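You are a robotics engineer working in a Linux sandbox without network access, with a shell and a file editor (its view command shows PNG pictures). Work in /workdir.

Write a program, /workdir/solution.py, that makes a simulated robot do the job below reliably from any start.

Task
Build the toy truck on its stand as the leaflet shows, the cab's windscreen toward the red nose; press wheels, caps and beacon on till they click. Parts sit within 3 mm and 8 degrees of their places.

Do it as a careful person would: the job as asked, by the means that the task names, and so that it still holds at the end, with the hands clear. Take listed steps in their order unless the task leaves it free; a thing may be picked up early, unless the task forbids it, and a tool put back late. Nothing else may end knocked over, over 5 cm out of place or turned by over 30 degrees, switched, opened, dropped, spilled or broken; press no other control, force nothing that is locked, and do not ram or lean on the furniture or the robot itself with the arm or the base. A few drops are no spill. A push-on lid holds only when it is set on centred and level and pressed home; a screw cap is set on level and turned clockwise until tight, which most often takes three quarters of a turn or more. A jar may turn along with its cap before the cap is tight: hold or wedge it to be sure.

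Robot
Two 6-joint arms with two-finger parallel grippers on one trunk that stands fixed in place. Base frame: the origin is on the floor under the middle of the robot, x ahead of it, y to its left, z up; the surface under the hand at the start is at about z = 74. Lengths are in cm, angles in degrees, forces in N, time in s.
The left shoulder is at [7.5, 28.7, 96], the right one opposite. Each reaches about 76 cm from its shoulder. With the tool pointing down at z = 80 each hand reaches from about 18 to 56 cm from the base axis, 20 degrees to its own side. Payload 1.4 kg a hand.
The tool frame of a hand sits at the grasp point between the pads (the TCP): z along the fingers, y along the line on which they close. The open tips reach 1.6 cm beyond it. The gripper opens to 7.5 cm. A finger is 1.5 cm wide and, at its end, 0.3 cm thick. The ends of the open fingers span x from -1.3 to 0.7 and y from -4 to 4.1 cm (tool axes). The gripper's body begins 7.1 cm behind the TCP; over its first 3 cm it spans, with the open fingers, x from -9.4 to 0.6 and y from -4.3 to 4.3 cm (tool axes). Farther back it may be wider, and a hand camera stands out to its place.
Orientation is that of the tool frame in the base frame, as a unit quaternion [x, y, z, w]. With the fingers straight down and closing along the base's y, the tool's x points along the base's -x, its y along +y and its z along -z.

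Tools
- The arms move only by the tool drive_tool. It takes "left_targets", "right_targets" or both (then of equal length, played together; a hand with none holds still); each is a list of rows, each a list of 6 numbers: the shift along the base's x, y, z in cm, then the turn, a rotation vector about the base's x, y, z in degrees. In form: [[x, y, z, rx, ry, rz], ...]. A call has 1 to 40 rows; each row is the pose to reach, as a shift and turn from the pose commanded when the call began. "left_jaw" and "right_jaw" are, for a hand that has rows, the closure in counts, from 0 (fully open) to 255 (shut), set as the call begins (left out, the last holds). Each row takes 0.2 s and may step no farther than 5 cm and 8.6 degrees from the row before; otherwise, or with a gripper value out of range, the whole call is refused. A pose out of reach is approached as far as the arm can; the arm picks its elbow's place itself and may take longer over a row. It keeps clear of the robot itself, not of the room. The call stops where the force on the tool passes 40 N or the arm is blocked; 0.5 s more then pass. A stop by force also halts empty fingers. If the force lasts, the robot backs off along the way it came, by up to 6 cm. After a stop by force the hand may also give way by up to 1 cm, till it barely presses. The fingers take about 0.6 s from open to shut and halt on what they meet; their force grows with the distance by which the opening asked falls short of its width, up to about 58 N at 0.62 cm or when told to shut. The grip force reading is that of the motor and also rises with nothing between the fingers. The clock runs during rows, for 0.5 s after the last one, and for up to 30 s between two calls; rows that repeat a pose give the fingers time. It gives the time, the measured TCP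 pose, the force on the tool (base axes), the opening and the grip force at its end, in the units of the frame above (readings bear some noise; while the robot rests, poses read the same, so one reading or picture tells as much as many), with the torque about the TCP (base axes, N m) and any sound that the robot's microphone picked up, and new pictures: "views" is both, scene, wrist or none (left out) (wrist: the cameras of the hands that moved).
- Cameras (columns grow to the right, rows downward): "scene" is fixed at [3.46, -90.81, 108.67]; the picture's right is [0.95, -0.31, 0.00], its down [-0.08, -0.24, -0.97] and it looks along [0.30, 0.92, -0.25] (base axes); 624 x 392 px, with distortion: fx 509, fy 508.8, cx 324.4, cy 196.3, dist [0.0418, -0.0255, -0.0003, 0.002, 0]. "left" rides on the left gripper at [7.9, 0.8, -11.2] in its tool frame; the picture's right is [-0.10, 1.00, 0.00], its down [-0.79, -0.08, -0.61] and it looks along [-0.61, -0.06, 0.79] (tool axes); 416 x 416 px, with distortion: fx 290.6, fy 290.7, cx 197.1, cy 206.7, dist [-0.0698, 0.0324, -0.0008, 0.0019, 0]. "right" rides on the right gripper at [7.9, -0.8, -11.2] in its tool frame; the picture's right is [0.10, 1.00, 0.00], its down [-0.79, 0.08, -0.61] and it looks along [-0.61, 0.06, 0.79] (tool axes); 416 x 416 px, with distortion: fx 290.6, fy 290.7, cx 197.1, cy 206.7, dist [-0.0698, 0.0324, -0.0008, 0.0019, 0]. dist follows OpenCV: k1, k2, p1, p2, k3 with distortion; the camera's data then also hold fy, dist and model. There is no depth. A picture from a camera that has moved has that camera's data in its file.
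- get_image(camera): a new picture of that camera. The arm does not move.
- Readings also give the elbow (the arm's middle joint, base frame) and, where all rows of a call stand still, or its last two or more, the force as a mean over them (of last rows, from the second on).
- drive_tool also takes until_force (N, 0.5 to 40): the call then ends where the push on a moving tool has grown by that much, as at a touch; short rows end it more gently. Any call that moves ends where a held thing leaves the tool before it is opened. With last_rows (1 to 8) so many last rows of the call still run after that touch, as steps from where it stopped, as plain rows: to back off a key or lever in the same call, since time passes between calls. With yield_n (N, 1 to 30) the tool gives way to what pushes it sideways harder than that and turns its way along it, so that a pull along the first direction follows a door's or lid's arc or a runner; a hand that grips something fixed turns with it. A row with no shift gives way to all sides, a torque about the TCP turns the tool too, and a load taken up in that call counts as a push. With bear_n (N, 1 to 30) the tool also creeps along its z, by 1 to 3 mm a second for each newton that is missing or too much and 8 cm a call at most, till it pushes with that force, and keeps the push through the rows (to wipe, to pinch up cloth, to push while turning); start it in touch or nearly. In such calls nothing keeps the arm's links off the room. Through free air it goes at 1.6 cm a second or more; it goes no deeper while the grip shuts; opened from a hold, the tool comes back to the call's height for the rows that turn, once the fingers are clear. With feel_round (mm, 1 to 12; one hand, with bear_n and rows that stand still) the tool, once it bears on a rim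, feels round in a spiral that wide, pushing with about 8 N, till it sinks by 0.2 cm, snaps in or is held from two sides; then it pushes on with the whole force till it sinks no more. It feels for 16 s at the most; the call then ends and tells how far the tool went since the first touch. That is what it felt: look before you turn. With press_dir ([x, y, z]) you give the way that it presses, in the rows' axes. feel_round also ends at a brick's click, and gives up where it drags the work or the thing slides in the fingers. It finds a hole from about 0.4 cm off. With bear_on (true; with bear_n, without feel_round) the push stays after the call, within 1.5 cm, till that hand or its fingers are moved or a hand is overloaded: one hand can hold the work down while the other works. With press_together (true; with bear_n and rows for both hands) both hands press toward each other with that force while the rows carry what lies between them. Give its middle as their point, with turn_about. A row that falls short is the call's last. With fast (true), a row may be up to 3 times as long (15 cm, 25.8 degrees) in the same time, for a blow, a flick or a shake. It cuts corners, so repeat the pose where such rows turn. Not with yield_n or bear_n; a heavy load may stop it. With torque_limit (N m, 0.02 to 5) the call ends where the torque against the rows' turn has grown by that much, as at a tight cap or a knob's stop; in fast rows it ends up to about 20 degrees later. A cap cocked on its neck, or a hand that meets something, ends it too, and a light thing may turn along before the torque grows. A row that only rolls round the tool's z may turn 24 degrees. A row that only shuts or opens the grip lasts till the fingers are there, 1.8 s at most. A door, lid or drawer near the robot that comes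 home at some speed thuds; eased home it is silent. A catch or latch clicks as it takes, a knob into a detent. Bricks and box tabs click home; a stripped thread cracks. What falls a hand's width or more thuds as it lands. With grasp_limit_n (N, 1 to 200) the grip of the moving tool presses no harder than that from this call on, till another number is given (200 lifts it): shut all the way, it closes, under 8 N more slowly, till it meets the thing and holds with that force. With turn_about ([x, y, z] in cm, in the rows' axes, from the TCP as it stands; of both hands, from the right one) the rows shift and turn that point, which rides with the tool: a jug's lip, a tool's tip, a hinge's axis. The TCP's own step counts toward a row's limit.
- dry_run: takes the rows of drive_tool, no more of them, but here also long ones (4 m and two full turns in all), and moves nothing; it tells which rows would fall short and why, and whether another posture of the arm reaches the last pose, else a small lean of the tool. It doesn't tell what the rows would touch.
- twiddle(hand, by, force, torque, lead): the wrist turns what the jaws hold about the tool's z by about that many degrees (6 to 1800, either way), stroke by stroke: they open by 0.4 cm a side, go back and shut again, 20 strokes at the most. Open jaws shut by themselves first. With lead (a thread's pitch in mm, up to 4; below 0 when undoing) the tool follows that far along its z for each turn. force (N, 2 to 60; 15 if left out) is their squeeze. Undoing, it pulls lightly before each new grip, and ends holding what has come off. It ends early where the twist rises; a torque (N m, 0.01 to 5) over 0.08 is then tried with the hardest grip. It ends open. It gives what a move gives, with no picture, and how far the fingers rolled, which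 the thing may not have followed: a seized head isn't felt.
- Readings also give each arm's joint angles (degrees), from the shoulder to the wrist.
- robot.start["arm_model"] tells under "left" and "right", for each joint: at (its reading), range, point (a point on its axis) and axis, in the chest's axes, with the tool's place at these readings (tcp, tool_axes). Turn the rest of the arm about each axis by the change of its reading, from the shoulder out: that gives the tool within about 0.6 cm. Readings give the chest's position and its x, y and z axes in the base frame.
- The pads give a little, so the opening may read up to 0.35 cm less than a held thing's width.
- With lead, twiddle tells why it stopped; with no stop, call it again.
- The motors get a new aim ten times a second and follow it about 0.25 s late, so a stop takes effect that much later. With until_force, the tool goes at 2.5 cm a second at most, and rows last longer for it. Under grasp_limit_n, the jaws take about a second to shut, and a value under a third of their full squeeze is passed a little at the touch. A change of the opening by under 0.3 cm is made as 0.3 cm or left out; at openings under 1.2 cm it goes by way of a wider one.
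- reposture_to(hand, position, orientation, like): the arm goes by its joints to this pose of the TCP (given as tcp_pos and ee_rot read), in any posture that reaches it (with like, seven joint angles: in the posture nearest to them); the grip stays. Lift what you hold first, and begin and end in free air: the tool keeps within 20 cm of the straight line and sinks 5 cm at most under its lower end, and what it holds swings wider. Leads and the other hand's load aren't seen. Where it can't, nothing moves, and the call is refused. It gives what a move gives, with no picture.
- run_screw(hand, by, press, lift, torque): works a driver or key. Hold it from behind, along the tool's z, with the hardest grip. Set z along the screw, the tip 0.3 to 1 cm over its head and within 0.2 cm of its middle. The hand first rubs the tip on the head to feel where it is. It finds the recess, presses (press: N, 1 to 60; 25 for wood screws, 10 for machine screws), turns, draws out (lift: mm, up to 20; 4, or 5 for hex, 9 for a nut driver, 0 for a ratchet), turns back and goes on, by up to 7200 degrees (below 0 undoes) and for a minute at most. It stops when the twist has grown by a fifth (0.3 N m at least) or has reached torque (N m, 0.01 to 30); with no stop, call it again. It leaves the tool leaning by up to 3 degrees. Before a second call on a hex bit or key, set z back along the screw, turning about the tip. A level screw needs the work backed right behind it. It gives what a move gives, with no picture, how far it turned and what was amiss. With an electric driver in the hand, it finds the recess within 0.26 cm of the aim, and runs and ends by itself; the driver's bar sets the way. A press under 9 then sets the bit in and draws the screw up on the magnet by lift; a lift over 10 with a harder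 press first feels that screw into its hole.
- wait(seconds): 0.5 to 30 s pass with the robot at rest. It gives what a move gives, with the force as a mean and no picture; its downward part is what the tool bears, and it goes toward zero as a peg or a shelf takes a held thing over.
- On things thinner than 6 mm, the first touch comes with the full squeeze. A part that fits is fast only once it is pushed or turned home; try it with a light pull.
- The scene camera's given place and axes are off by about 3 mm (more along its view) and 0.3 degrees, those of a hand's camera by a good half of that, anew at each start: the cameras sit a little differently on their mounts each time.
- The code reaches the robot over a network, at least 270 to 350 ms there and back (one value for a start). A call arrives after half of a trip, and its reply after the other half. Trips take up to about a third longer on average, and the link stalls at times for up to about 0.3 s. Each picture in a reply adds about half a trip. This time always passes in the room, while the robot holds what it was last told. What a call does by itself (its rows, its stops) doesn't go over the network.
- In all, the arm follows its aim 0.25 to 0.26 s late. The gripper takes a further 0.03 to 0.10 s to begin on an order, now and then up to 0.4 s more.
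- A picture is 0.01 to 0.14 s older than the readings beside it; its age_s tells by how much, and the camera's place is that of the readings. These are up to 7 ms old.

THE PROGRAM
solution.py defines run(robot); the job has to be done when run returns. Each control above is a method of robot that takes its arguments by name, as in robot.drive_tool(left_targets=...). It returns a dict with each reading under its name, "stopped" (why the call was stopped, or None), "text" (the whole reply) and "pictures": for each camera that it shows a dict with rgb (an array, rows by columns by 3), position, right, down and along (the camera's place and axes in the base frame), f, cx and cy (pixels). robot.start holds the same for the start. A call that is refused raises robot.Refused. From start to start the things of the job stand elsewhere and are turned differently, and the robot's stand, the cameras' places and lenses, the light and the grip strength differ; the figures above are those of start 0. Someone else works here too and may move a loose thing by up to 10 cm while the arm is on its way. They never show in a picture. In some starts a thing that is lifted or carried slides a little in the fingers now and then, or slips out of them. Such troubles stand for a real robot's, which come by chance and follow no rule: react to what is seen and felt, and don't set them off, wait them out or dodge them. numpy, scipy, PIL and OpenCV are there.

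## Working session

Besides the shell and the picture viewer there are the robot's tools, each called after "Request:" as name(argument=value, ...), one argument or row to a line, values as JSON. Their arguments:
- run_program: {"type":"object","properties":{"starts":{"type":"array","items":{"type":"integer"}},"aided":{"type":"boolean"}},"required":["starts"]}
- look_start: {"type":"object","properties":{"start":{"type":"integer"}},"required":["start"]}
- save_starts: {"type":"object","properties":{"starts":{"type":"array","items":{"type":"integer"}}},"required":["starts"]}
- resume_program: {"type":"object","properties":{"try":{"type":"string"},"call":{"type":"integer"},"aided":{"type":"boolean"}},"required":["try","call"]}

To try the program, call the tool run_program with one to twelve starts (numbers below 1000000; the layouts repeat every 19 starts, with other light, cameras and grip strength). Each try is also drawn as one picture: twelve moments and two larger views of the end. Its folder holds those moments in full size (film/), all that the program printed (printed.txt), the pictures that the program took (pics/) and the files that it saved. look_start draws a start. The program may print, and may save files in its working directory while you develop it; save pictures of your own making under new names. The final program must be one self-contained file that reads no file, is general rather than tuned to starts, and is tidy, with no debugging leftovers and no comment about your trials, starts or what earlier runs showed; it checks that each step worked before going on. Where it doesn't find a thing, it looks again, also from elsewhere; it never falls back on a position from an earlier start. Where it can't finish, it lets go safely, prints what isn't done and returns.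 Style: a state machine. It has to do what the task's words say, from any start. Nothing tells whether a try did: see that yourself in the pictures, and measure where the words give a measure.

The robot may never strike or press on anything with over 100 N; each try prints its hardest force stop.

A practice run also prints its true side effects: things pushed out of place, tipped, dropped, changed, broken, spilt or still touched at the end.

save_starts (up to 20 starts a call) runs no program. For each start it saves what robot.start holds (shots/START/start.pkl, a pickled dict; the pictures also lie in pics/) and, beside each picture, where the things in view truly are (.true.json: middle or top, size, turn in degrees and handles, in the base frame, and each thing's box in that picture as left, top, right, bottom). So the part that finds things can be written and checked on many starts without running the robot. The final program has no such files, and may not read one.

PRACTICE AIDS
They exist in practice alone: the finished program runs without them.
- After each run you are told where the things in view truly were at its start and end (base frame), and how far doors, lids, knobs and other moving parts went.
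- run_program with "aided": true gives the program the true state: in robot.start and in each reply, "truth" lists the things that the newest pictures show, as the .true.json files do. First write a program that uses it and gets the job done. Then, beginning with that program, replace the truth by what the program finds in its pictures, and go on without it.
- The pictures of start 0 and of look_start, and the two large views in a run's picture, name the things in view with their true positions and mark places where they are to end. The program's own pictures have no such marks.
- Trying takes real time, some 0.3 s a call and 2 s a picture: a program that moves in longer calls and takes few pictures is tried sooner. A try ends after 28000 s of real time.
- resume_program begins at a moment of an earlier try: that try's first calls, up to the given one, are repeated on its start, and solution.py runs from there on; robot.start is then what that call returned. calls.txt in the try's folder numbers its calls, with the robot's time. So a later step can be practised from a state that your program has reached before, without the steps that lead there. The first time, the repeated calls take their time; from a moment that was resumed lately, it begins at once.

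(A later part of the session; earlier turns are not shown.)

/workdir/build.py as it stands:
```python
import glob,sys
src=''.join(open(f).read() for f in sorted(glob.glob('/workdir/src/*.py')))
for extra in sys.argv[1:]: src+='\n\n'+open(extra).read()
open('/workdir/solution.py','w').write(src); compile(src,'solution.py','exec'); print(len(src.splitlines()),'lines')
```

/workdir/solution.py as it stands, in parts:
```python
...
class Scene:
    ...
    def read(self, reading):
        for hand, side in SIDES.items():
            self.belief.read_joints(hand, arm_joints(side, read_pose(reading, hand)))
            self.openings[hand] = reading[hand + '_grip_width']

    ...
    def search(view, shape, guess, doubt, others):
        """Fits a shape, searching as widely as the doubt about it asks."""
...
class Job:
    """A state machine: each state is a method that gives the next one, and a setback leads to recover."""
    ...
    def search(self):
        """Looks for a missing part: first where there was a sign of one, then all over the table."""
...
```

```bash
cd /workdir && cat src/c_parts.py src/f_belief.py
```

```text
# ---------------------------------------------------------------- the kit

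TABLE_LEVEL, MAT_LEVEL, CHASSIS_LEVEL = 74.0, 75.1, 77.1
CORNERS = [(1, 1), (1, -1), (-1, 1), (-1, -1)]
POST_X, POST_Y, POST_HEIGHT = 8.4, 1.9, 3.5
AXLE_X = 2.06
MAT_BOX = (-33.85, 33.85, -19.45, 10.45)
ALONG_X = pose(rotation=axes_from(EZ, EX))
ALONG_Y = pose(rotation=axes_from(EX, EY))


def face(position, normal):
    """A frame on an upright face: x runs level along it, y up and z out."""
    return pose(position, axes_from(EZ, normal))


def chassis_shape():
    """x points to the nose, and the origin is on the plate's top."""
    solids = [box(-9.3, 9.3, -3.9, 3.9, -0.4, 0, 'wood')]
    for sx, sy in CORNERS:
        solids += fence(sx * 0.7, sx * 7.6, sy * 1.4, sy * 3.9, 0.2, 0.6, 'wood')
        solids.append(cylinder(0.24, 0, POST_HEIGHT, 'wood', sx * POST_X, sy * POST_Y, count=12))
    marks = [patch(rectangle(7.7, 9.3, *across), 0, 'red', 'any') for across in ((-3.9, -2.7), (-1.1, 1.1), (2.7, 3.9))]
    return Shape(solids, marks, step=0.25)


def stand_shape():
    """The rail and the blocks between which the chassis lies loose, in its frame."""
    floor = MAT_LEVEL - CHASSIS_LEVEL
    solids = [box(-10.2, 10.2, -2.15, 2.15, floor, -0.4, 'wood')]
    for side in (1, -1):
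        solids += [box(-1.6, 1.6, side * 4.0, side * 4.8, floor, 0, 'wood'),
                   box(side * 9.4, side * 10.2, -1.2, 1.2, -0.4, 0, 'wood')]
    return Shape(solids, step=0.25)


def mat_shape():
    """The mat, in the axes of the chassis that stands on it, with the origin on its top."""
    return Shape([], [patch(rectangle(*MAT_BOX), 0, 'mat', 'any')], step=1.0,
                 plain=[box(*MAT_BOX, TABLE_LEVEL - MAT_LEVEL, -0.02, 'wood')])


class Grid:
    """The lines that are printed on the mat, as stretches from one crossing to the next."""

    def __init__(self):
        across = [(x, y - 4.5, 0, 0, 1, 0) for x in range(-32, 33, 2) for y in range(-12, 13, 2)]
        along = [(x, y - 4.5, 0, 1, 0, 0) for x in range(-31, 32, 2) for y in range(-13, 14, 2)]
        self.points, self.tangents = np.hsplit(np.array(across + along, float), 2)
        self.spots = self.points[:, None] + np.linspace(-0.8, 0.8, 17)[:, None] * self.tangents[:, None]


def leaflet_shape():
    """The leaflet on its easel, in the chassis's axes, with the origin at the middle of its foot."""
    lean = pose(rotation=turn(EX, 60 * DEG))
    outline = rectangle(-22, 22, 0, 30.5)
    return Shape([], [patch(outline, 0, 'white', 'any', lean)], step=1.0,
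                 plain=[Solid(outline, -3, -0.02, 'white', frame=lean)])


def motor_shape():
    """x points to the gearbox end and z along the axle."""
    can = circle(1.0, count=28)
    can[:, 1] = can[:, 1].clip(-0.75, 0.75)
    can = can[np.sort(ConvexHull(can).vertices)]
    solids = [box(-0.54, 3.14, -1.08, 1.08, -0.93, 0.93, 'yellow'),
              Solid(can, -2.66, -0.54, 'grey', smooth=True, frame=ALONG_X),
              Solid(can, -3.13, -2.66, 'black', smooth=True, frame=ALONG_X),
              cylinder(0.44, 0.93, 1.33, 'any', AXLE_X, count=12),
              cylinder(0.26, 1.33, 2.23, 'any', AXLE_X, count=12)]
    return Shape(solids, step=0.15)


def wheel_shape():
    """z points out of the closed face."""
    hole = patch(circle(0.28, count=16), 0, 'any', 'red', pose((0, 0, -0.78), turn(EX, np.pi)))
    return Shape([cylinder(2.08, -0.54, 0.54, 'black', count=48), cylinder(2.02, 0.54, 0.78, 'red', count=48),
                  cylinder(2.02, -0.78, -0.54, 'red', count=48)], [hole], creases=False)


def sleeve_shape(colour, radius, length, hole, top=None):
    """A spacer or, with a bevelled top of some colour, a cap or beacon: the hole is at the end toward -z."""
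    below = pose((0, 0, -length / 2), turn(EX, np.pi))
    marks = [patch(circle(hole, count=12), 0, 'any', colour, below)]
    if not top:
        marks.append(patch(circle(hole, count=12), length / 2, 'any', colour))
        return Shape([cylinder(radius, -length / 2, length / 2, colour)], marks, step=0.12)
    marks.append(patch(circle(radius - 0.02), length / 2 - 0.06, top, 'any'))
    return Shape([cylinder(radius, -length / 2, length / 2 - 0.08, colour)], marks, step=0.12,
                 plain=[cylinder(radius - 0.14, length / 2 - 0.08, length / 2, top)])


def cab_shape():
    """x points out of the windscreen, and the origin is in the middle of the box."""
    marks = [patch(rectangle(-1.87, 1.87, 0.1, 1.45), 0, 'any', 'orange', face((2.0, 0, 0), EX))]
    for side in (1, -1):
        marks.append(patch(rectangle(-side * 0.12, -side * 1.54, 0.2, 1.4), 0, 'any', 'orange',
                           face((0, side * 2.3, 0), side * EY)))
    return Shape([box(-2.0, 2.0, -2.3, 2.3, -1.8, 1.8, 'orange'), cylinder(0.24, 1.8, 2.6, 'any', count=12)], marks)


def battery_shape():
    return Shape([box(low, high, -1.3, 1.3, -0.8, 0.8, colour)
                  for low, high, colour in ((-2.3, -0.73, 'black'), (-0.73, 0.73, 'white'), (0.73, 2.3, 'black'))])


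def deck_shape():
    """x points to the cab's frame, and the origin is on the plate's top."""
    solids = ([box(-9.3, 9.3, -2.8, 2.8, -0.4, 0, 'white')] + fence(2.3, 6.9, -2.6, 2.6, 0.2, 0.5, 'orange')
              + fence(-6.2, -1.0, -1.6, 1.6, 0.2, 0.5, 'wood'))
    marks = [patch(circle(0.28, sx * POST_X, sy * POST_Y, 12), 0, 'any', 'white') for sx, sy in CORNERS]
    return Shape(solids, marks, step=0.25)


class Kind:
    """A sort of part: its shape, the colour it is found by, the ways it can rest on a level and the grip (N) it bears."""

    def __init__(self, name, count, shape, colour, rests, sizes=None, anchor=(0, 0, 0), spun=False, period=360, grip=200):
        self.name, self.count, self.shape, self.colour, self.grip = name, count, shape, colour, grip
        self.colours = {solid.colours[0] for solid in shape.solids} - {'any'}
        self.sizes, self.anchor, self.spun, self.period = sizes, np.array(anchor, float), spun, period
        self.rests = []
        for rotation in rests:
            upright = spun and abs(rotation[2, 2]) > 0.99
            yaws = [0.0] if upright else np.arange(0, period, 20) * DEG
            self.rests.append((rotation, -(shape.corners @ rotation[2]).min(), yaws))

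    def __repr__(self):
        return self.name

    def apart(self, frame, other):
        """How far two poses are from taking up the same room."""
        if self.spun:
            return (np.linalg.norm(frame[:3, 3] - other[:3, 3])
                    + self.shape.radius * np.linalg.norm(np.cross(frame[:3, 2], other[:3, 2])))
        twists = [twist_between(frame @ flat_pose(0, 0, 0, angle * DEG), other) for angle in range(0, 360, self.period)]
        return min(np.linalg.norm(twist[:3]) + self.shape.radius * np.linalg.norm(twist[3:]) / 2 for twist in twists)


def rolled(*degrees):
    return [turn(EX, angle * DEG) for angle in degrees]


def pitched(*degrees):
    return [turn(EY, angle * DEG) for angle in degrees]


GRID = Grid()
CHASSIS = Kind('chassis', 1, chassis_shape(), 'wood', [])
STAND = Kind('stand', 1, stand_shape(), 'wood', [])
MAT = Kind('mat', 1, mat_shape(), 'mat', [])
LEAFLET = Kind('leaflet', 1, leaflet_shape(), 'white', [])
DECK = Kind('deck', 1, deck_shape(), 'orange', rolled(0), (1.5, 16), anchor=(4.6, 0, 0.3))
MOTOR = Kind('motor', 4, motor_shape(), 'yellow', rolled(0, 90, -90, 140, -140) + pitched(90, -90), (2, 22), anchor=(1.3, 0, 0))
WHEEL = Kind('wheel', 4, wheel_shape(), 'red', rolled(0, 90), (2, 26), spun=True)
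SPACER = Kind('spacer', 4, sleeve_shape('blue', 0.64, 2.28, 0.27), 'blue', rolled(0, 90), (0.6, 6), spun=True, period=180)
CAP = Kind('cap', 4, sleeve_shape('grey', 0.64, 1.4, 0.25, 'white'), 'bright', rolled(0, 90), (0.5, 4.5), spun=True)
BEACON = Kind('beacon', 1, sleeve_shape('green', 0.79, 1.5, 0.25, 'green'), 'green', rolled(0, 90), (0.8, 7), spun=True)
CAB = Kind('cab', 1, cab_shape(), 'orange', rolled(0, 90, -90) + pitched(90, -90), (7, 45), grip=7)
BATTERY = Kind('battery', 1, battery_shape(), 'bright', rolled(0, 90), (1.5, 9), period=180)
LOOSE_KINDS = [DECK, MOTOR, WHEEL, CAB, SPACER, BEACON, CAP, BATTERY]
HOLLOW, SLEEVES = [WHEEL, CAP, BEACON], [SPACER, CAP, BEACON]
HALF_TURNS = {kind: pose(rotation=turn(EZ if kind is CAB else EX, np.pi)) for kind in HOLLOW + [CAB, MOTOR]}
WINDOWS = np.array([(2.0, across, 0.8, 1, 0, 0) for across in (-1.2, 0, 1.2)]
                   + [(along, 2.3 * side, 0.8, 0, side, 0) for side in (1, -1) for along in (0.55, 0.85, 1.15)])

# ---------------------------------------------------------------- the robot's own parts

PLATFORM = Shape([], plain=[box(-30, 16.8, -45, 45, 79, 86.3, 'black'), box(-12, 8, -9, 9, 79, 170, 'black')])
FINGER_OUTLINES = [([(0.56, 1.6), (-0.64, 1.6), (-2.78, -1.2), (0.6, -1.2)], 0.27, 0.75),
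                   ([(0.6, -1.2), (-2.9, -1.2), (-6.2, -4.0), (0.6, -4.0)], 0.75, 1.75),
                   ([(0.6, -4.0), (-6.2, -4.0), (-9.4, -5.1), (-9.4, -7.1), (0.6, -7.1)], 2.4, 2.4)]


def finger_solids(side, opening):
    """The sections of one finger in the tool frame, from its tip back."""
    frame = pose((0, side * (opening / 2 + 0.03), 0), np.column_stack([EX, -side * EZ, side * EY]))
    solids = []
    for outline, thin, thick in FINGER_OUTLINES:
        outline = np.array(outline)[::-side]
        heights = np.interp(outline[:, 1], [outline[:, 1].min(), outline[:, 1].max()], [thick, thin])
        solids.append(Solid(outline * [1, -side], 0, heights, 'black', frame=frame))
    return solids


@lru_cache(maxsize=200)
def finger_shape(opening):
    """Both fingers and the gripper's body, as the hand's own camera sees them."""
    left, right = finger_solids(1, opening), finger_solids(-1, opening)
    return Shape([left[0], right[0]], plain=left[1:] + right[1:] + [box(-9.4, 0.8, -6.4, 6.4, -10, -5.6, 'black')],
                 creases=False)


@lru_cache(maxsize=200)
def hand_shape(side, opening):
    """The room that a hand takes up, with its wrist and camera, and with some to spare far from the tips."""
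    camera = pose((7.9, 0.78 * side, -11.3), axes_from([-0.79, -0.08 * side, -0.61], [-0.61, -0.06 * side, 0.79]))
    reach = opening / 2 + 2.7
    body = [box(-9.7, 0.8, -reach, reach, -7.1, -4.9, 'black'), box(-9.4, 0.8, -5.0, 5.0, -8.6, -7.1, 'black'),
            box(-9.0, -1.0, -3.4, 3.4, -11.4, -8.6, 'black'), cylinder(3.2, -19.5, -11.4, 'black', -4.4, count=8),
            box(-2.0, 8.0, -1.2, 1.2, -13.0, -11.4, 'black'), box(-1.3, 1.3, -1.3, 1.3, -2.5, 0.3, 'black', frame=camera)]
    return Shape(finger_solids(1, opening) + finger_solids(-1, opening) + body, step=0.45)

# ---------------------------------------------------------------- the estimate

def carry(offset):
    """Takes a twist about one point into the same motion about a point at this offset from it."""
    result = np.eye(6)
    result[:3, 3:] = np.cross(offset, np.eye(3))
    return result


class Belief:
    """A Kalman filter over the arms' errors and the poses of all things.

    A pose is kept in the frame of its parent: a hand, another thing, or None for the room. An arm's
    errors are a shift and tilt of its base, the offsets of its joints, how they give under load, and
    a play that is lost as the arm moves on. Together they turn the fingertips, but hardly shift them.
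    """

    ARM_SPREAD = np.r_[[1.5] * 3, [0.4 * DEG] * 3, np.array([1.5, 2, 2, 4, 3, 3]) * DEG,
                       np.array([0, 0.15, 0.3, 0.7, 1.0, 0.7]) * DEG]
    PLAY = np.array([0.1, 0.1, 0.15, 0.25, 0.25, 0.25]) * DEG
    PLAY_SPAN = 40 * DEG
    TIP_SPREAD = 0.6
    PIVOT = np.array([40.0, 0.0, MAT_LEVEL])

    def __init__(self):
        self.values, self.parents, self.slots, self.joints = {}, {}, {}, {}
        self.covariance = np.zeros((0, 0))
        for hand in SIDES:
            deviations = np.r_[self.ARM_SPREAD, self.PLAY]
            self.put(hand, np.zeros(len(deviations)), np.diag(deviations ** 2))
        for hand, side in SIDES.items():
            for x, y in ((28, 30), (35, 0), (52, 15)):
                self.joints[hand] = arm_joints(side, pose((x, side * y, 80), DOWN))
                gain = self.linearised(hand)[1][:3]
                shared = self.covariance @ gain.T
                self.covariance -= shared @ np.linalg.solve(gain @ shared + self.TIP_SPREAD ** 2 * np.eye(3), shared.T)
        self.joints = {}

    def put(self, key, value, covariance, parent=None):
        """Begins an estimate anew."""
        if key not in self.slots:
            self.slots[key] = slice(len(self.covariance), len(self.covariance) + len(covariance))
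            self.covariance = np.pad(self.covariance, (0, len(covariance)))
        slot = self.slots[key]
        self.covariance[slot, :] = self.covariance[:, slot] = 0
        self.covariance[slot, slot] = covariance
        self.values[key], self.parents[key] = value, parent

    def drop(self, key):
        slot = self.slots.pop(key)
        self.covariance = np.delete(np.delete(self.covariance, slot, axis=0), slot, axis=1)
        for name, other in self.slots.items():
            if other.start > slot.start:
                self.slots[name] = slice(other.start - 6, other.stop - 6)
        del self.values[key], self.parents[key]

    def loosen(self, key, covariance):
        self.covariance[self.slots[key], self.slots[key]] += covariance

    def loosen_arm(self, hand, shift=0.1):
        """Allows for a play well beyond the usual, and for the work having been pushed along the table."""
        self.loosen(hand, np.diag(np.r_[shift, shift, 0, 0, 0, 0.2 * DEG, np.zeros(12), 3 * self.PLAY] ** 2))

    def read_joints(self, hand, joints):
        moved = np.linalg.norm(joints - self.joints.get(hand, joints))
        keep = np.exp(-moved / self.PLAY_SPAN - 0.03 * min(moved / DEG, 1))
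        play = slice(self.slots[hand].stop - 6, self.slots[hand].stop)
        self.values[hand] = self.values[hand] * np.r_[np.ones(18), np.full(6, keep)]
        self.covariance[play, :] *= keep
        self.covariance[:, play] *= keep
        self.covariance[play, play] += np.diag(self.PLAY ** 2 * (1 - keep ** 2))
        self.joints[hand] = joints

    def arm_base(self, hand):
        errors = self.values[hand]
        return pose(errors[:3]) @ about(self.PIVOT, turn(errors[3:6]))

    def joint_errors(self, hand, joints):
        errors = self.values[hand]
        keep = np.exp(-np.linalg.norm(joints - self.joints[hand], axis=-1, keepdims=True) / self.PLAY_SPAN)
        return errors[6:12] + errors[12:18] * joint_loads(SIDES[hand], joints) + errors[18:] * keep

    def tool_at(self, hand, joints):
        """Where the tool truly is at these joint readings."""
        return self.arm_base(hand) @ arm_chain(SIDES[hand], joints + self.joint_errors(hand, joints))[2]

    def joints_for(self, hand, tools):
        """The joint readings at which the tool truly has these poses."""
        true = arm_joints(SIDES[hand], inverse(self.arm_base(hand)) @ tools)
        return true - self.joint_errors(hand, true - self.joint_errors(hand, true))

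    def joints_near(self, hand, tool):
        """The joint readings for a pose in free air; if the arm is too short, the tool leans back toward the shoulder."""
        axis = unit(np.cross(tool[:3, 3] - SHOULDER * [1, SIDES[hand], 1], EZ))
        leans = np.arange(0, 31, 2) * DEG
        joints = self.joints_for(hand, np.array([pose(tool[:3, 3], turn(axis, lean) @ tool[:3, :3]) for lean in leans]))
        return joints[(np.minimum(joint_room(joints), 3 * DEG) - 0.2 * leans).argmax()]

    def frame(self, key):
        if key is None:
            return np.eye(4)
        if key in SIDES:
            return self.tool_at(key, self.joints[key])
        return self.frame(self.parents[key]) @ self.values[key]

    def linearised(self, key):
        """A pose in the room, and how its twist follows from the filter's state."""
        gain = np.zeros((6, len(self.covariance)))
        if key is None:
            return np.eye(4), gain
        if key in SIDES:
            joints, base = self.joints[key], self.arm_base(key)
            points, axes, tool = arm_chain(SIDES[key], joints + self.joint_errors(key, joints))
            points, axes, tool = apply(base, points), axes @ base[:3, :3].T, base @ tool
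            turns = np.c_[np.cross(axes, tool[:3, 3] - points), axes].T
            gain[:, self.slots[key]] = np.c_[carry(tool[:3, 3] - self.PIVOT), turns,
                                             turns * joint_loads(SIDES[key], joints), turns]
            return tool, gain
        parent, gain = self.linearised(self.parents[key])
        frame = parent @ self.values[key]
        gain = carry(frame[:3, 3] - parent[:3, 3]) @ gain
        gain[:, self.slots[key]] += np.kron(np.eye(2), parent[:3, :3])
        return frame, gain

    def relative(self, key, other):
        """A pose in the room, and how it moves with the state against another one."""
        frame, gain = self.linearised(key)
        base, base_gain = self.linearised(other)
        return frame, base, gain - carry(frame[:3, 3] - base[:3, 3]) @ base_gain

    def doubt(self, key, other):
        """Covariance, in base axes, of one pose as seen from another."""
        gain = self.relative(key, other)[2]
        return gain @ self.covariance @ gain.T

    def hand_over(self, key, parent):
        """From now on the thing keeps its place against this parent."""
        frame, base, gain = self.relative(key, parent)
        gain = np.kron(np.eye(2), base[:3, :3].T) @ gain
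        slot, shared = self.slots[key], gain @ self.covariance
        own = shared @ gain.T
        self.covariance[slot, :], self.covariance[:, slot] = shared, shared.T
        self.covariance[slot, slot] = own
        self.values[key], self.parents[key] = inverse(base) @ frame, parent

    def absorb(self, key, other, anchor, frame, information, pull, alone=False):
        """Takes in a finding: with the other at the anchor, the thing would lie about at this frame.

        The finding's log likelihood is pull . t - t . information . t / 2 for a twist t of the frame.
        With alone, no estimate but the thing's own is changed.
        """
        before, step = dict(self.values), np.zeros(len(self.covariance))
        for _ in range(3):
            now, base, gain = self.relative(key, other)
            motion = anchor @ inverse(base)
            gain = np.kron(np.eye(2), motion[:3, :3]) @ gain
            error = twist_between(frame, motion @ now) - gain @ step
            shared = self.covariance @ gain.T
            weight = shared @ np.linalg.inv(np.eye(6) + information @ gain @ shared)
            last, step = step, weight @ (pull - information @ error)
            for name, slot in self.slots.items():
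                self.values[name] = before[name] + step[slot] if name in SIDES else twisted(before[name], step[slot])
            if np.abs(gain @ (step - last)).max() < 0.01:
                break
        learnt = weight @ information @ shared.T
        if alone:
            self.values = {**before, key: self.values[key]}
            kept = np.ones(len(learnt), bool)
            kept[self.slots[key]] = False
            learnt[np.ix_(kept, kept)] = 0
        self.covariance -= learnt
        self.covariance = (self.covariance + self.covariance.T) / 2
```

```bash
cd /workdir && cat src/j_plan.py | sed -n '1,167p;222,400p'
```

```text
# ---------------------------------------------------------------- choosing grasps

class Grasps:
    """The ways to take one kind of part, as poses of the tool in the part's frame.

    A pinch is the axis that the fingers close on, the part's width along it, the middle and half size
    of the face or line that the fingers can touch, the spots on it to aim at, and a cost.
    """

    def __init__(self, kind, pinches):
        self.shape, self.fitting = kind.shape, {}
        rows = []
        for axis, width, middle, half, aims, cost in pinches:
            grid = np.stack(np.meshgrid(*(np.linspace(-h, h, 1 + int(12 * h)) for h in half)), axis=-1).reshape(-1, 3)
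            for sense, angle in product((1,) if kind.spun and not axis[2] else (1, -1), np.arange(0, 360, 5) * DEG):
                rotation = axes_from(sense * axis, turn(axis, angle) @ np.roll(axis, 1))
                for aim, bite in product(aims, (-0.2, 0.1, 0.35, 0.65, 1.0, 1.5)):
                    offset = np.array([-0.04 - 0.15 * bite, 0, 1.6 - bite]) - aim @ rotation
                    x, _, z = (grid @ rotation + offset).T
                    held = (x < 0.43) & (z < 1.45) & (x > -0.45 - 0.76 * (1.6 - z))
                    cover = np.hypot(np.ptp(x[held]), np.ptp(z[held])) if held.any() else 0
                    if cover > 0.4 and (bite > 0.3 or not kind.spun or abs(rotation[2, 2]) > 0.5):
                        rows.append((pose(middle - rotation @ offset, rotation), width,
                                     cost + 0.8 * ramp(cover, 1.3, 0.4) + 0.3 * ramp(bite, 1.0, -0.2)))
        self.frames, self.widths, self.costs = (np.array(column) for column in zip(*rows))

    def fits(self, index, side):
        """Whether the hand itself keeps clear of the part in this grasp."""
        if (index, side) not in self.fitting:
            points = apply(inverse(self.frames[index]), self.shape.cloud)
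            hand = hand_shape(side, round(self.widths[index] + 0.4, 1))
            self.fitting[index, side] = hand.distance(points).min() > 0.1
        return self.fitting[index, side]


def sleeve_pinches(width, length, aims):
    """A sleeve is best taken by its side at these spots; where room is short, near an end or by both ends."""
    line, ends = (0, 0, length / 2), [sense * (length / 2 - short) * EZ for sense in (1, -1) for short in (0.35, 0.05)]
    return [(EY, width, MIDDLE, line, aims, 0), (EY, width, MIDDLE, line, ends, 0.8),
            (EZ, length, MIDDLE, (0.35 * width, 0.35 * width, 0), [MIDDLE], 0.8)]


MIDDLE = np.zeros(3)
SIGHT = unit([-7.9, 0, 11.2])
PINCHES = {
    MOTOR: [(EX, 6.3, MIDDLE, (0, 0.9, 0.7), [MIDDLE], 0), (EZ, 1.86, 0.5 * EX, (0.9, 1.1, 0), [MIDDLE], 0),
            (EY, 2.2, 0.9 * EX, (1.4, 0, 0.9), [MIDDLE], 0)],
    WHEEL: [(EY, 4.2, MIDDLE, (0, 0, 0.6), [MIDDLE, 0.35 * EZ], 0)],
    SPACER: sleeve_pinches(1.3, 2.3, [0.45 * EZ, -0.45 * EZ]),
    CAP: sleeve_pinches(1.3, 1.4, [MIDDLE]),
    BEACON: sleeve_pinches(1.6, 1.5, [MIDDLE]),
    DECK: [(EY, 5.6, np.array([along, 0, -0.2]), (2, 0, 0.2), [MIDDLE], 0.15 * abs(along)) for along in (0, -4, 4)],
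    BATTERY: [(EX, 4.6, MIDDLE, (0, 1.3, 0.8), [0.2 * EZ], 0), (EY, 2.6, MIDDLE, (2, 0, 0.8), [0.2 * EZ], 0)],
    CAB: [(EX, 4.0, MIDDLE, (0, 2, 1.8), [0.3 * EZ], 0), (EY, 4.6, MIDDLE, (1.8, 0, 1.8), [0.3 * EZ], 0)],
}


@lru_cache(maxsize=None)
def grasps_of(kind):
    return Grasps(kind, PINCHES[kind])


@lru_cache(maxsize=200)
def hand_points(side, opening):
    """A few points at the hand's extremes, and more that cover it."""
    shape = hand_shape(side, opening)
    cloud = shape.cloud[shape.cloud[:, 2] > -14]
    cells = np.round(cloud / np.where(cloud[:, 2:] > -1.5, 0.45, 1.6))
    leans = np.array([[np.sin(angle), across, np.cos(angle)] for angle in (-1.1, -0.3, 0.3, 1.1) for across in (-0.2, 0.2)])
    extremes = shape.corners[np.unique((shape.corners @ leans.T).argmax(axis=0))]
    return extremes, cloud[np.unique(cells, axis=0, return_index=True)[1]]


def lookalikes(kind, frame, spins=24):
    """The poses in which a part takes up the same room; the first has a round part's y axis level."""
    if not kind.spun:
        return [frame @ pose(rotation=turn(EZ, angle * DEG)) for angle in range(0, 360, kind.period)]
    level = np.arctan2(frame[2, 1], frame[2, 0])
    flips = [np.eye(3), turn(EY, np.pi)] if kind.period == 180 else [np.eye(3)]
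    return [frame @ pose(rotation=turn(EZ, level + 2 * np.pi * k / spins) @ flip) for flip in flips for k in range(spins)]


class Stand:
    """What each grasp costs one hand at each of some places of a part.

    A place has poses that are alike, and offsets along which the hand comes and goes. The costs
    are first guessed from the relief and put right, when one is wanted, by an exact check. The fingers
    open by gape more than the part is wide, and may come nearer to other things than usual by brush.
    """

    def __init__(self, room, relief, kind, places, gape, usable, brush):
        self.room, self.grasps, self.gape, self.brush = room, grasps_of(kind), gape, brush
        self.offsets = [offsets for _, offsets in places]
        self.frames = np.array([frame for frames, _ in places for frame in frames])
        self.bounds = np.cumsum([0] + [len(frames) for frames, _ in places])
        self.costs = np.full((len(self.frames), len(self.grasps.frames)), np.inf, np.float32)
        self.checked = set()
        downward = self.frames[:, 2, :3] @ self.grasps.frames[:, :3, 2].T < -0.45
        for width in np.unique(self.grasps.widths):
            rows, columns = np.nonzero(downward & (self.grasps.widths == width) & usable)
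            tools = self.frames[rows] @ self.grasps.frames[columns]
            extremes, cover = hand_points(room.side, self.opening(width))
            keep = self.clearance(relief, tools, extremes) > 0.1 - 6 * brush
            rows, columns, tools = rows[keep], columns[keep], tools[keep]
            free = joint_room(room.scene.belief.joints_for(room.hand, tools))
            keep = free > 3 * DEG
            rows, columns, tools, free = rows[keep], columns[keep], tools[keep], free[keep]
            gaps = self.clearance(relief, tools, cover)
            self.costs[rows, columns] = (np.where(gaps > 0.1 - 6 * brush, 1.2 * ramp(gaps, 0.55, 0.1), np.inf)
                                         + ramp(free, 16 * DEG, 3 * DEG)
                                         + 1.5 * (1 + tools[:, 2, 2]) + 2 * np.abs(tools[:, 2, 1]) + self.grasps.costs[columns] / 2)
        self.best = np.minimum.reduceat(self.costs, self.bounds[:-1], axis=0)

    @staticmethod
    def clearance(relief, tools, points):
        return relief.above(points @ tools[:, :3, :3].transpose(0, 2, 1) + tools[:, None, :3, 3]).min(axis=1, initial=9)

    def opening(self, width):
        return round(min(width + self.gape, OPEN), 1)

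    def row(self, place, grasp):
        return self.bounds[place] + self.costs[self.bounds[place]:self.bounds[place + 1], grasp].argmin()

    def frame(self, place, grasp):
        return self.frames[self.row(place, grasp)]

    def confirm(self, place, grasp):
        """Checks the best pose for this place and grasp, and tells whether its cost stands."""
        row = self.row(place, grasp)
        if (row, grasp) in self.checked:
            return True
        self.checked.add((row, grasp))
        if not self.grasps.fits(grasp, self.room.side):
            self.costs[:, grasp] = self.best[:, grasp] = np.inf
            return False
        tool, gap, belief = self.frames[row] @ self.grasps.frames[grasp], np.inf, self.room.scene.belief
        slanted = [up * upward(tool) for up in (1.5, 3.5) if abs(tool[2, 1]) > 0.1]
        for offset in self.offsets[place] + slanted:
            solve = belief.joints_near if offset[2] > 2.4 else belief.joints_for
            joints = solve(self.room.hand, shifted(tool, offset))
            if joint_room(joints) < 2 * DEG or not self.room.arm_fits(joints):
                gap = -1
            if gap > -self.brush:
                opening = self.opening(self.grasps.widths[grasp])
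                gap = min(gap, self.room.hand_gap(belief.tool_at(self.room.hand, joints), opening))
        extra = 0.6 * ramp(gap, 0.3, 0.05) + 3 * ramp(gap, 0.05, -0.1) if gap > 0.05 - self.brush else np.inf
        self.costs[row, grasp] += extra
        self.best[place, grasp] = self.costs[self.bounds[place]:self.bounds[place + 1], grasp].min()
        return extra < 0.15


class Move:
    """One carry of a part by one hand: to a seat, or else to a rest on the mat."""

    def __init__(self, start, end, place, grasp, cost):
        self.hand, self.cost, self.place = start.room.hand, cost, place
        self.source, self.target = start.frame(0, grasp), end.frame(place, grasp)
        self.grasp, self.width = start.grasps.frames[grasp], start.grasps.widths[grasp]
        self.opening, self.seat, self.lean = start.opening(self.width), None, 0.0


class Planner:
    """Finds how to bring a part to one of its seats, by way of a rest on the mat if need be."""

    LIFT = [np.zeros(3), 1.5 * EZ, 3.5 * EZ]
    REGRASP = 1.5
            totals = np.array([start.best + end.best + np.reshape(onward, (-1, 1)) for start, end in zip(starts, ends)])
            arm, place, grasp = np.unravel_index(totals.argmin(), totals.shape)
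            if not np.isfinite(totals[arm, place, grasp]):
                return None
            if starts[arm].confirm(0, grasp) and ends[arm].confirm(place, grasp):
                return Move(starts[arm], ends[arm], place, grasp, totals[arm, place, grasp])
        return None

    def plan(self):
        """The next move for the part; if no way to a seat shows, any move to a free place on the mat; else None."""
        here = [(lookalikes(self.kind, self.scene.frame(self.thing)), self.LIFT)]
        for gape, depth, brush in ((1.2, 1, 0), (0.6, 1, 0), (0.8, 2, 0), (0.5, 1, 0.15), (0.5, 2, 0.15)):
            starts = self.stands(here, gape, brush=brush)
            direct = self.cheapest(starts, self.goals) if self.thing.way_known else None
            if direct:
                direct.seat, direct.lean = self.ends[direct.place]
            moves = [direct] if direct and direct.cost < 3 else [direct, self.by_rests(starts, depth)]
            if any(moves):
                return min(filter(None, moves), key=lambda move: move.cost)
        rests = self.rests()
        return self.cheapest(starts, self.stands([(frames, self.LIFT) for frames, _, _ in rests], 0.8)) if rests else None

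    def by_rests(self, starts, depth):
        """The first move of the best way to a seat over this many rests, or None."""
        rests = self.rests()
        takes = np.isfinite([start.best[0] for start in starts]).any(axis=0)
        gives = np.isfinite([goal.best.min(axis=0) for goal in self.goals]).any(axis=0)
        if not rests or not takes.any() or not gives.any():
            return None
        downs = self.stands([(frames, self.LIFT) for frames, _, _ in rests], 0.8, takes | (depth > 1))
        ups = self.stands([(frames, self.LIFT) for _, frames, _ in rests], 1.2, gives | (depth > 1))
        here = self.scene.frame(self.thing)[:3, 3]
        toll = self.REGRASP + np.array([cost + 0.01 * np.linalg.norm(frames[0][:3, 3] - here) for frames, _, cost in rests])
        for _ in range(300):
            ends, onward, stages = self.goals, np.zeros(len(self.ends)), []
            for _ in range(depth):
                totals = np.array([up.best + (end.best + onward[:, None]).min(axis=0) for up, end in zip(ups, ends)])
                stages.append((ends, onward, totals))
                ends, onward = downs, toll + totals.min(axis=(0, 2))
            move = self.cheapest(starts, downs, onward)
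            if move is None or self.goes_on(move.place, ups, stages):
                return move
        return None

    @staticmethod
    def goes_on(place, ups, stages):
        """Checks the best moves that would follow from a rest."""
        for ends, onward, totals in reversed(stages):
            arm, grasp = np.unravel_index(totals[:, place].argmin(), totals[:, place].shape)
            source, place = place, (ends[arm].best[:, grasp] + onward).argmin()
            if not (ends[arm].confirm(place, grasp) and ups[arm].confirm(source, grasp)):
                return False
        return True


class Seat:
    """The place of a part on the thing in another seat. The part goes in along -z of its base.

    These are distances from home: it meets the mouth at stroke, is pushed toward each of the stages, where it has to
    get within a limit, and rests at short when it is let go.
    """

    WAYS = {CHASSIS: (0, {}, 0), MOTOR: (0.6, {0.12: 0.4, -0.08: 0.22}, 0), WHEEL: (0.92, {0.35: 0.63, -0.15: 0.34}, 0.2),
            SPACER: (3.5, {3.0: 3.28, 2.55: 2.98}, 2.7), DECK: (1.2, {0.6: 0.88, 0.15: 0.43}, 0.15),
            CAP: (0.8, {0.25: 0.53, 0.08: 0.48}, 0.2), BATTERY: (0.5, {-0.1: 0.26}, 0), CAB: (0.5, {-0.1: 0.22}, 0),
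            BEACON: (0.8, {0.25: 0.53, 0.08: 0.48}, 0.2)}

    def __init__(self, scene, kind, base, frame):
        self.scene, self.kind, self.base, self.frame = scene, kind, base, frame
        self.stroke, self.stages, self.short = self.WAYS[kind]
        self.push_fit, self.lift = kind in HOLLOW, 2.6 if kind is WHEEL else 1.5
        self.leans = np.array([0, -5, 5, -9, 9, -13, 13] if kind is MOTOR else [0]) * DEG
        self.thing, self.done, self.clicked, self.presses = None, False, False, 0

    @property
    def inward(self):
        return -self.scene.frame(self.base.thing)[:3, 2]

    def pose(self, short=0.0, lean=0.0):
        """The part's pose this far short of home; a motor may lean in its cradle, on one long edge."""
        frame = self.scene.frame(self.base.thing) @ self.frame
        frame = about(frame[:3, 3] + 0.8 * self.inward, turn(frame[:3, 0], lean)) @ frame
        return shifted(frame, -(short + 0.9 * abs(lean)) * self.inward)

    def way_in(self):
        mouth = -(self.stroke - self.short + 1.0) * self.inward
        return [np.zeros(3), mouth, mouth + self.lift * EZ]

    def left(self, frame):
        """How far a part at this pose is short of home."""
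        return (self.pose()[:3, 3] - frame[:3, 3]) @ self.inward

    def holds(self, frame):
        """Whether a part at this pose is in the seat, if not yet pressed home."""
        home = self.pose()
        aside = np.linalg.norm(np.cross(frame[:3, 3] - home[:3, 3], self.inward))
        if self.kind.spun:
            tilt = np.arcsin(min(np.linalg.norm(np.cross(frame[:3, 2], home[:3, 2])), 1))
        else:
            tilt = min(np.linalg.norm(twist_between(alike, home)[3:]) for alike in lookalikes(self.kind, frame))
        loose = self.push_fit and not self.clicked
        return (aside < (0.4 if loose else 0.27) and self.left(frame) < (0.65 if loose else 0.22)
                and tilt < (15 if loose else 9 if self.kind.spun else 5) * DEG)


def leaflet_steps(scene):
    """The seats on the truck, step by step as the leaflet has them; the wheels on the far side come first."""
    stand = Seat(scene, CHASSIS, None, None)
    stand.thing = scene.chassis
    motors = [Seat(scene, MOTOR, stand, pose((4.15 * sx, 2.65 * sy, 1.1), axes_from(-sx * sy * EZ, sy * EY)))
              for sx, sy in CORNERS]
    wheels = [Seat(scene, WHEEL, motor, pose((AXLE_X, 0, 2.11))) for motor in motors]
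    spacers = [Seat(scene, SPACER, stand, pose((POST_X * sx, POST_Y * sy, 1.15))) for sx, sy in CORNERS]
    deck = Seat(scene, DECK, stand, pose((0, 0, 2.7)))
    caps = [Seat(scene, CAP, stand, pose((POST_X * sx, POST_Y * sy, 3.4))) for sx, sy in CORNERS]
    battery = Seat(scene, BATTERY, deck, pose((-3.6, 0, 0.8)))
    cab = Seat(scene, CAB, deck, pose((4.6, 0, 1.8)))
    beacon = Seat(scene, BEACON, cab, pose((0, 0, 2.55)))
    far = [wheel for wheel in wheels if scene.frame(scene.chassis)[0, :3] @ wheel.base.frame[:3, 3] > 0]
    return [motors, far, [wheel for wheel in wheels if wheel not in far], spacers, [deck], caps, [battery], [cab], [beacon]]


FINGERTIPS = np.array([-0.04, 0, 1.6])


def squeezing_poses(seat):
    """Poses of the tool, with costs, from which its fingers press a wheel and its motor together."""
    motor = seat.scene.frame(seat.base.thing)
    for sense, lean, roll in product((1, -1), np.arange(-60, 61, 5) * DEG, np.arange(-16, 17, 2) * DEG):
        rotation = turn(motor[:3, 0], roll) @ axes_from(sense * motor[:3, 2], -EZ) @ turn(EY, lean)
        tips = apply(motor, (AXLE_X, 0, 1.1)) + (0.3 - 0.4 * abs(lean)) * rotation[:, 2]
        yield pose(tips - rotation @ FINGERTIPS, rotation), abs(lean) + abs(roll) / (5 * DEG)


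def pressing_poses(seat):
    """Poses of the tool, with costs, in which its shut fingertips rest on top of a part."""
    top = apply(seat.pose(seat.short), (0, 0, seat.kind.shape.half[2]))
    for yaw, lean, roll in product(np.arange(0, 360, 15) * DEG, np.arange(-40, 41, 10) * DEG, np.arange(-30, 31, 10) * DEG):
        rotation = turn(EZ, yaw) @ turn(EX, roll) @ turn(EY, lean) @ DOWN
        corner = FINGERTIPS - np.array([0.6, 0.27, 0]) * np.clip(8 * rotation[2], -1, 1)
        yield pose(top - rotation @ corner, rotation), 0.5 * np.hypot(lean, roll) + 0.1 * np.hypot(*(rotation @ (WRIST_TO_TCP + 5 * EZ))[:2])


def nudging_poses(scene, edge):
    """Poses of the tool, with costs, in which its shut fingertips are beside this edge of the chassis, where it sticks out."""
    stand, chassis, side = scene.frame(scene.stand), scene.belief.values[scene.chassis], unit(edge)
    spot = edge + np.sign(yaw_of(chassis)) * np.cross(side, EZ) * (2.5 if side[1] else 0.5)
    tips = apply(stand, apply(chassis, spot) * [1, 1, 0] + 1.1 * side + 0.45 * EZ)
    for sense, lean, roll in product((1, -1), np.arange(-30, 31, 5) * DEG, np.arange(-30, 31, 5) * DEG):
        rotation = axes_from(sense * stand[:3, :3] @ side, -EZ) @ turn(EX, roll) @ turn(EY, lean)
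        yield pose(tips - rotation @ FINGERTIPS + 0.6 * abs(lean) * EZ, rotation), np.hypot(lean, roll)


def best_pose(scene, poses, opening, without, working, brush):
    """The hand and the pose, out of these, that are clear of everything, but for a brush (cm), and cost least."""
    tools, costs = (np.array(column) for column in zip(*poses))
    ranked = []
    for hand in SIDES:
        room = Room(scene, hand, without, alone=True)
        free = np.minimum(*(joint_room(scene.belief.joints_for(hand, tools + pose(up * EZ) - np.eye(4))) for up in (0, 2)))
        totals = costs + ramp(free, 16 * DEG, 0) + 0.3 * (hand != working)
        ranked += [(totals[index], room, tools[index]) for index in np.flatnonzero(free > 1.5 * DEG)]
    best = np.inf, None, None
    for total, room, tool in sorted(ranked, key=lambda item: item[0]):
        if total < best[0] and room.arm_fits(scene.belief.joints_for(room.hand, tool)):
            gap = min(room.hand_gap(shifted(tool, up * way), opening) for up in (0, 1.5, 3) for way in (EZ, upward(tool)))
            total += ramp(gap, 0.4, 0) + 3 * ramp(gap, 0.03, -0.2)
            if gap > 0.03 - brush and total < best[0]:
                best = total, room.hand, tool
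    if not best[1]:
        raise Setback('no room to press the part home')
    return best[1:]
```

```bash
cd /workdir && cat > src/l_run.py <<'E'


def run(robot):
    job = Job(robot)
    job.run(job.find_chassis)
E
python3 build.py && cat > lint.py <<'E'
import ast,re,collections
src=open('/workdir/solution.py').read(); tree=ast.parse(src)
names=collections.Counter(re.findall(r'[A-Za-z_][A-Za-z_0-9]*',re.sub(r'""".*?"""','',src,flags=re.S)))
loads=collections.Counter(); stores=collections.Counter()
for n in ast.walk(tree):
    if isinstance(n,ast.Attribute): (loads if isinstance(n.ctx,ast.Load) else stores)[n.attr]+=1
    if isinstance(n,ast.Name): (loads if isinstance(n.ctx,ast.Load) else stores)[n.id]+=1
for n in ast.walk(tree):
    if isinstance(n,(ast.FunctionDef,ast.ClassDef)) and not loads[n.name] and not n.name.startswith('__'): print('unused def',n.name,n.lineno)
    if isinstance(n,ast.alias) and not loads[n.asname or n.name]: print('unused import',n.name)
print('stored, never read',[k for k in stores if not loads[k]])
for f in ast.walk(tree):
    if isinstance(f,ast.FunctionDef):
        L={n.id for n in ast.walk(f) if isinstance(n,ast.Name) and isinstance(n.ctx,ast.Load)}
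        S={n.id for n in ast.walk(f) if isinstance(n,ast.Name) and isinstance(n.ctx,ast.Store)}|{a.arg for a in f.args.args}
        if S-L-{'_','self'}: print('unused local',f.name,f.lineno,S-L-{'_','self'})
print('long',[(i+1,len(l)) for i,l in enumerate(src.split('\n')) if len(l)>130], 'over120',sum(len(l)>120 for l in src.split('\n')))
print('comments',[l.strip()[:90] for l in src.split('\n') if '#' in l and '------' not in l])
print([l.strip() for l in src.split('\n') if re.search(r'open\(|truth|pickle|import ',l)])
E
python3 lint.py
```

```text
3185 lines
unused import least_squares
stored, never read ['ALONG_Y', '_']
long [(701, 132), (1276, 133), (1611, 134), (1923, 136), (2291, 132), (2541, 141)] over120 73
comments ['except Exception as setback:  # a computation that fails is met like a step that fails']
['from contextlib import suppress', 'from functools import lru_cache', 'from itertools import product', 'import cv2', 'import numpy as np', 'from scipy.optimize import least_squares', 'from scipy.spatial import ConvexHull, cKDTree', 'from scipy.spatial.transform import Rotation']
```

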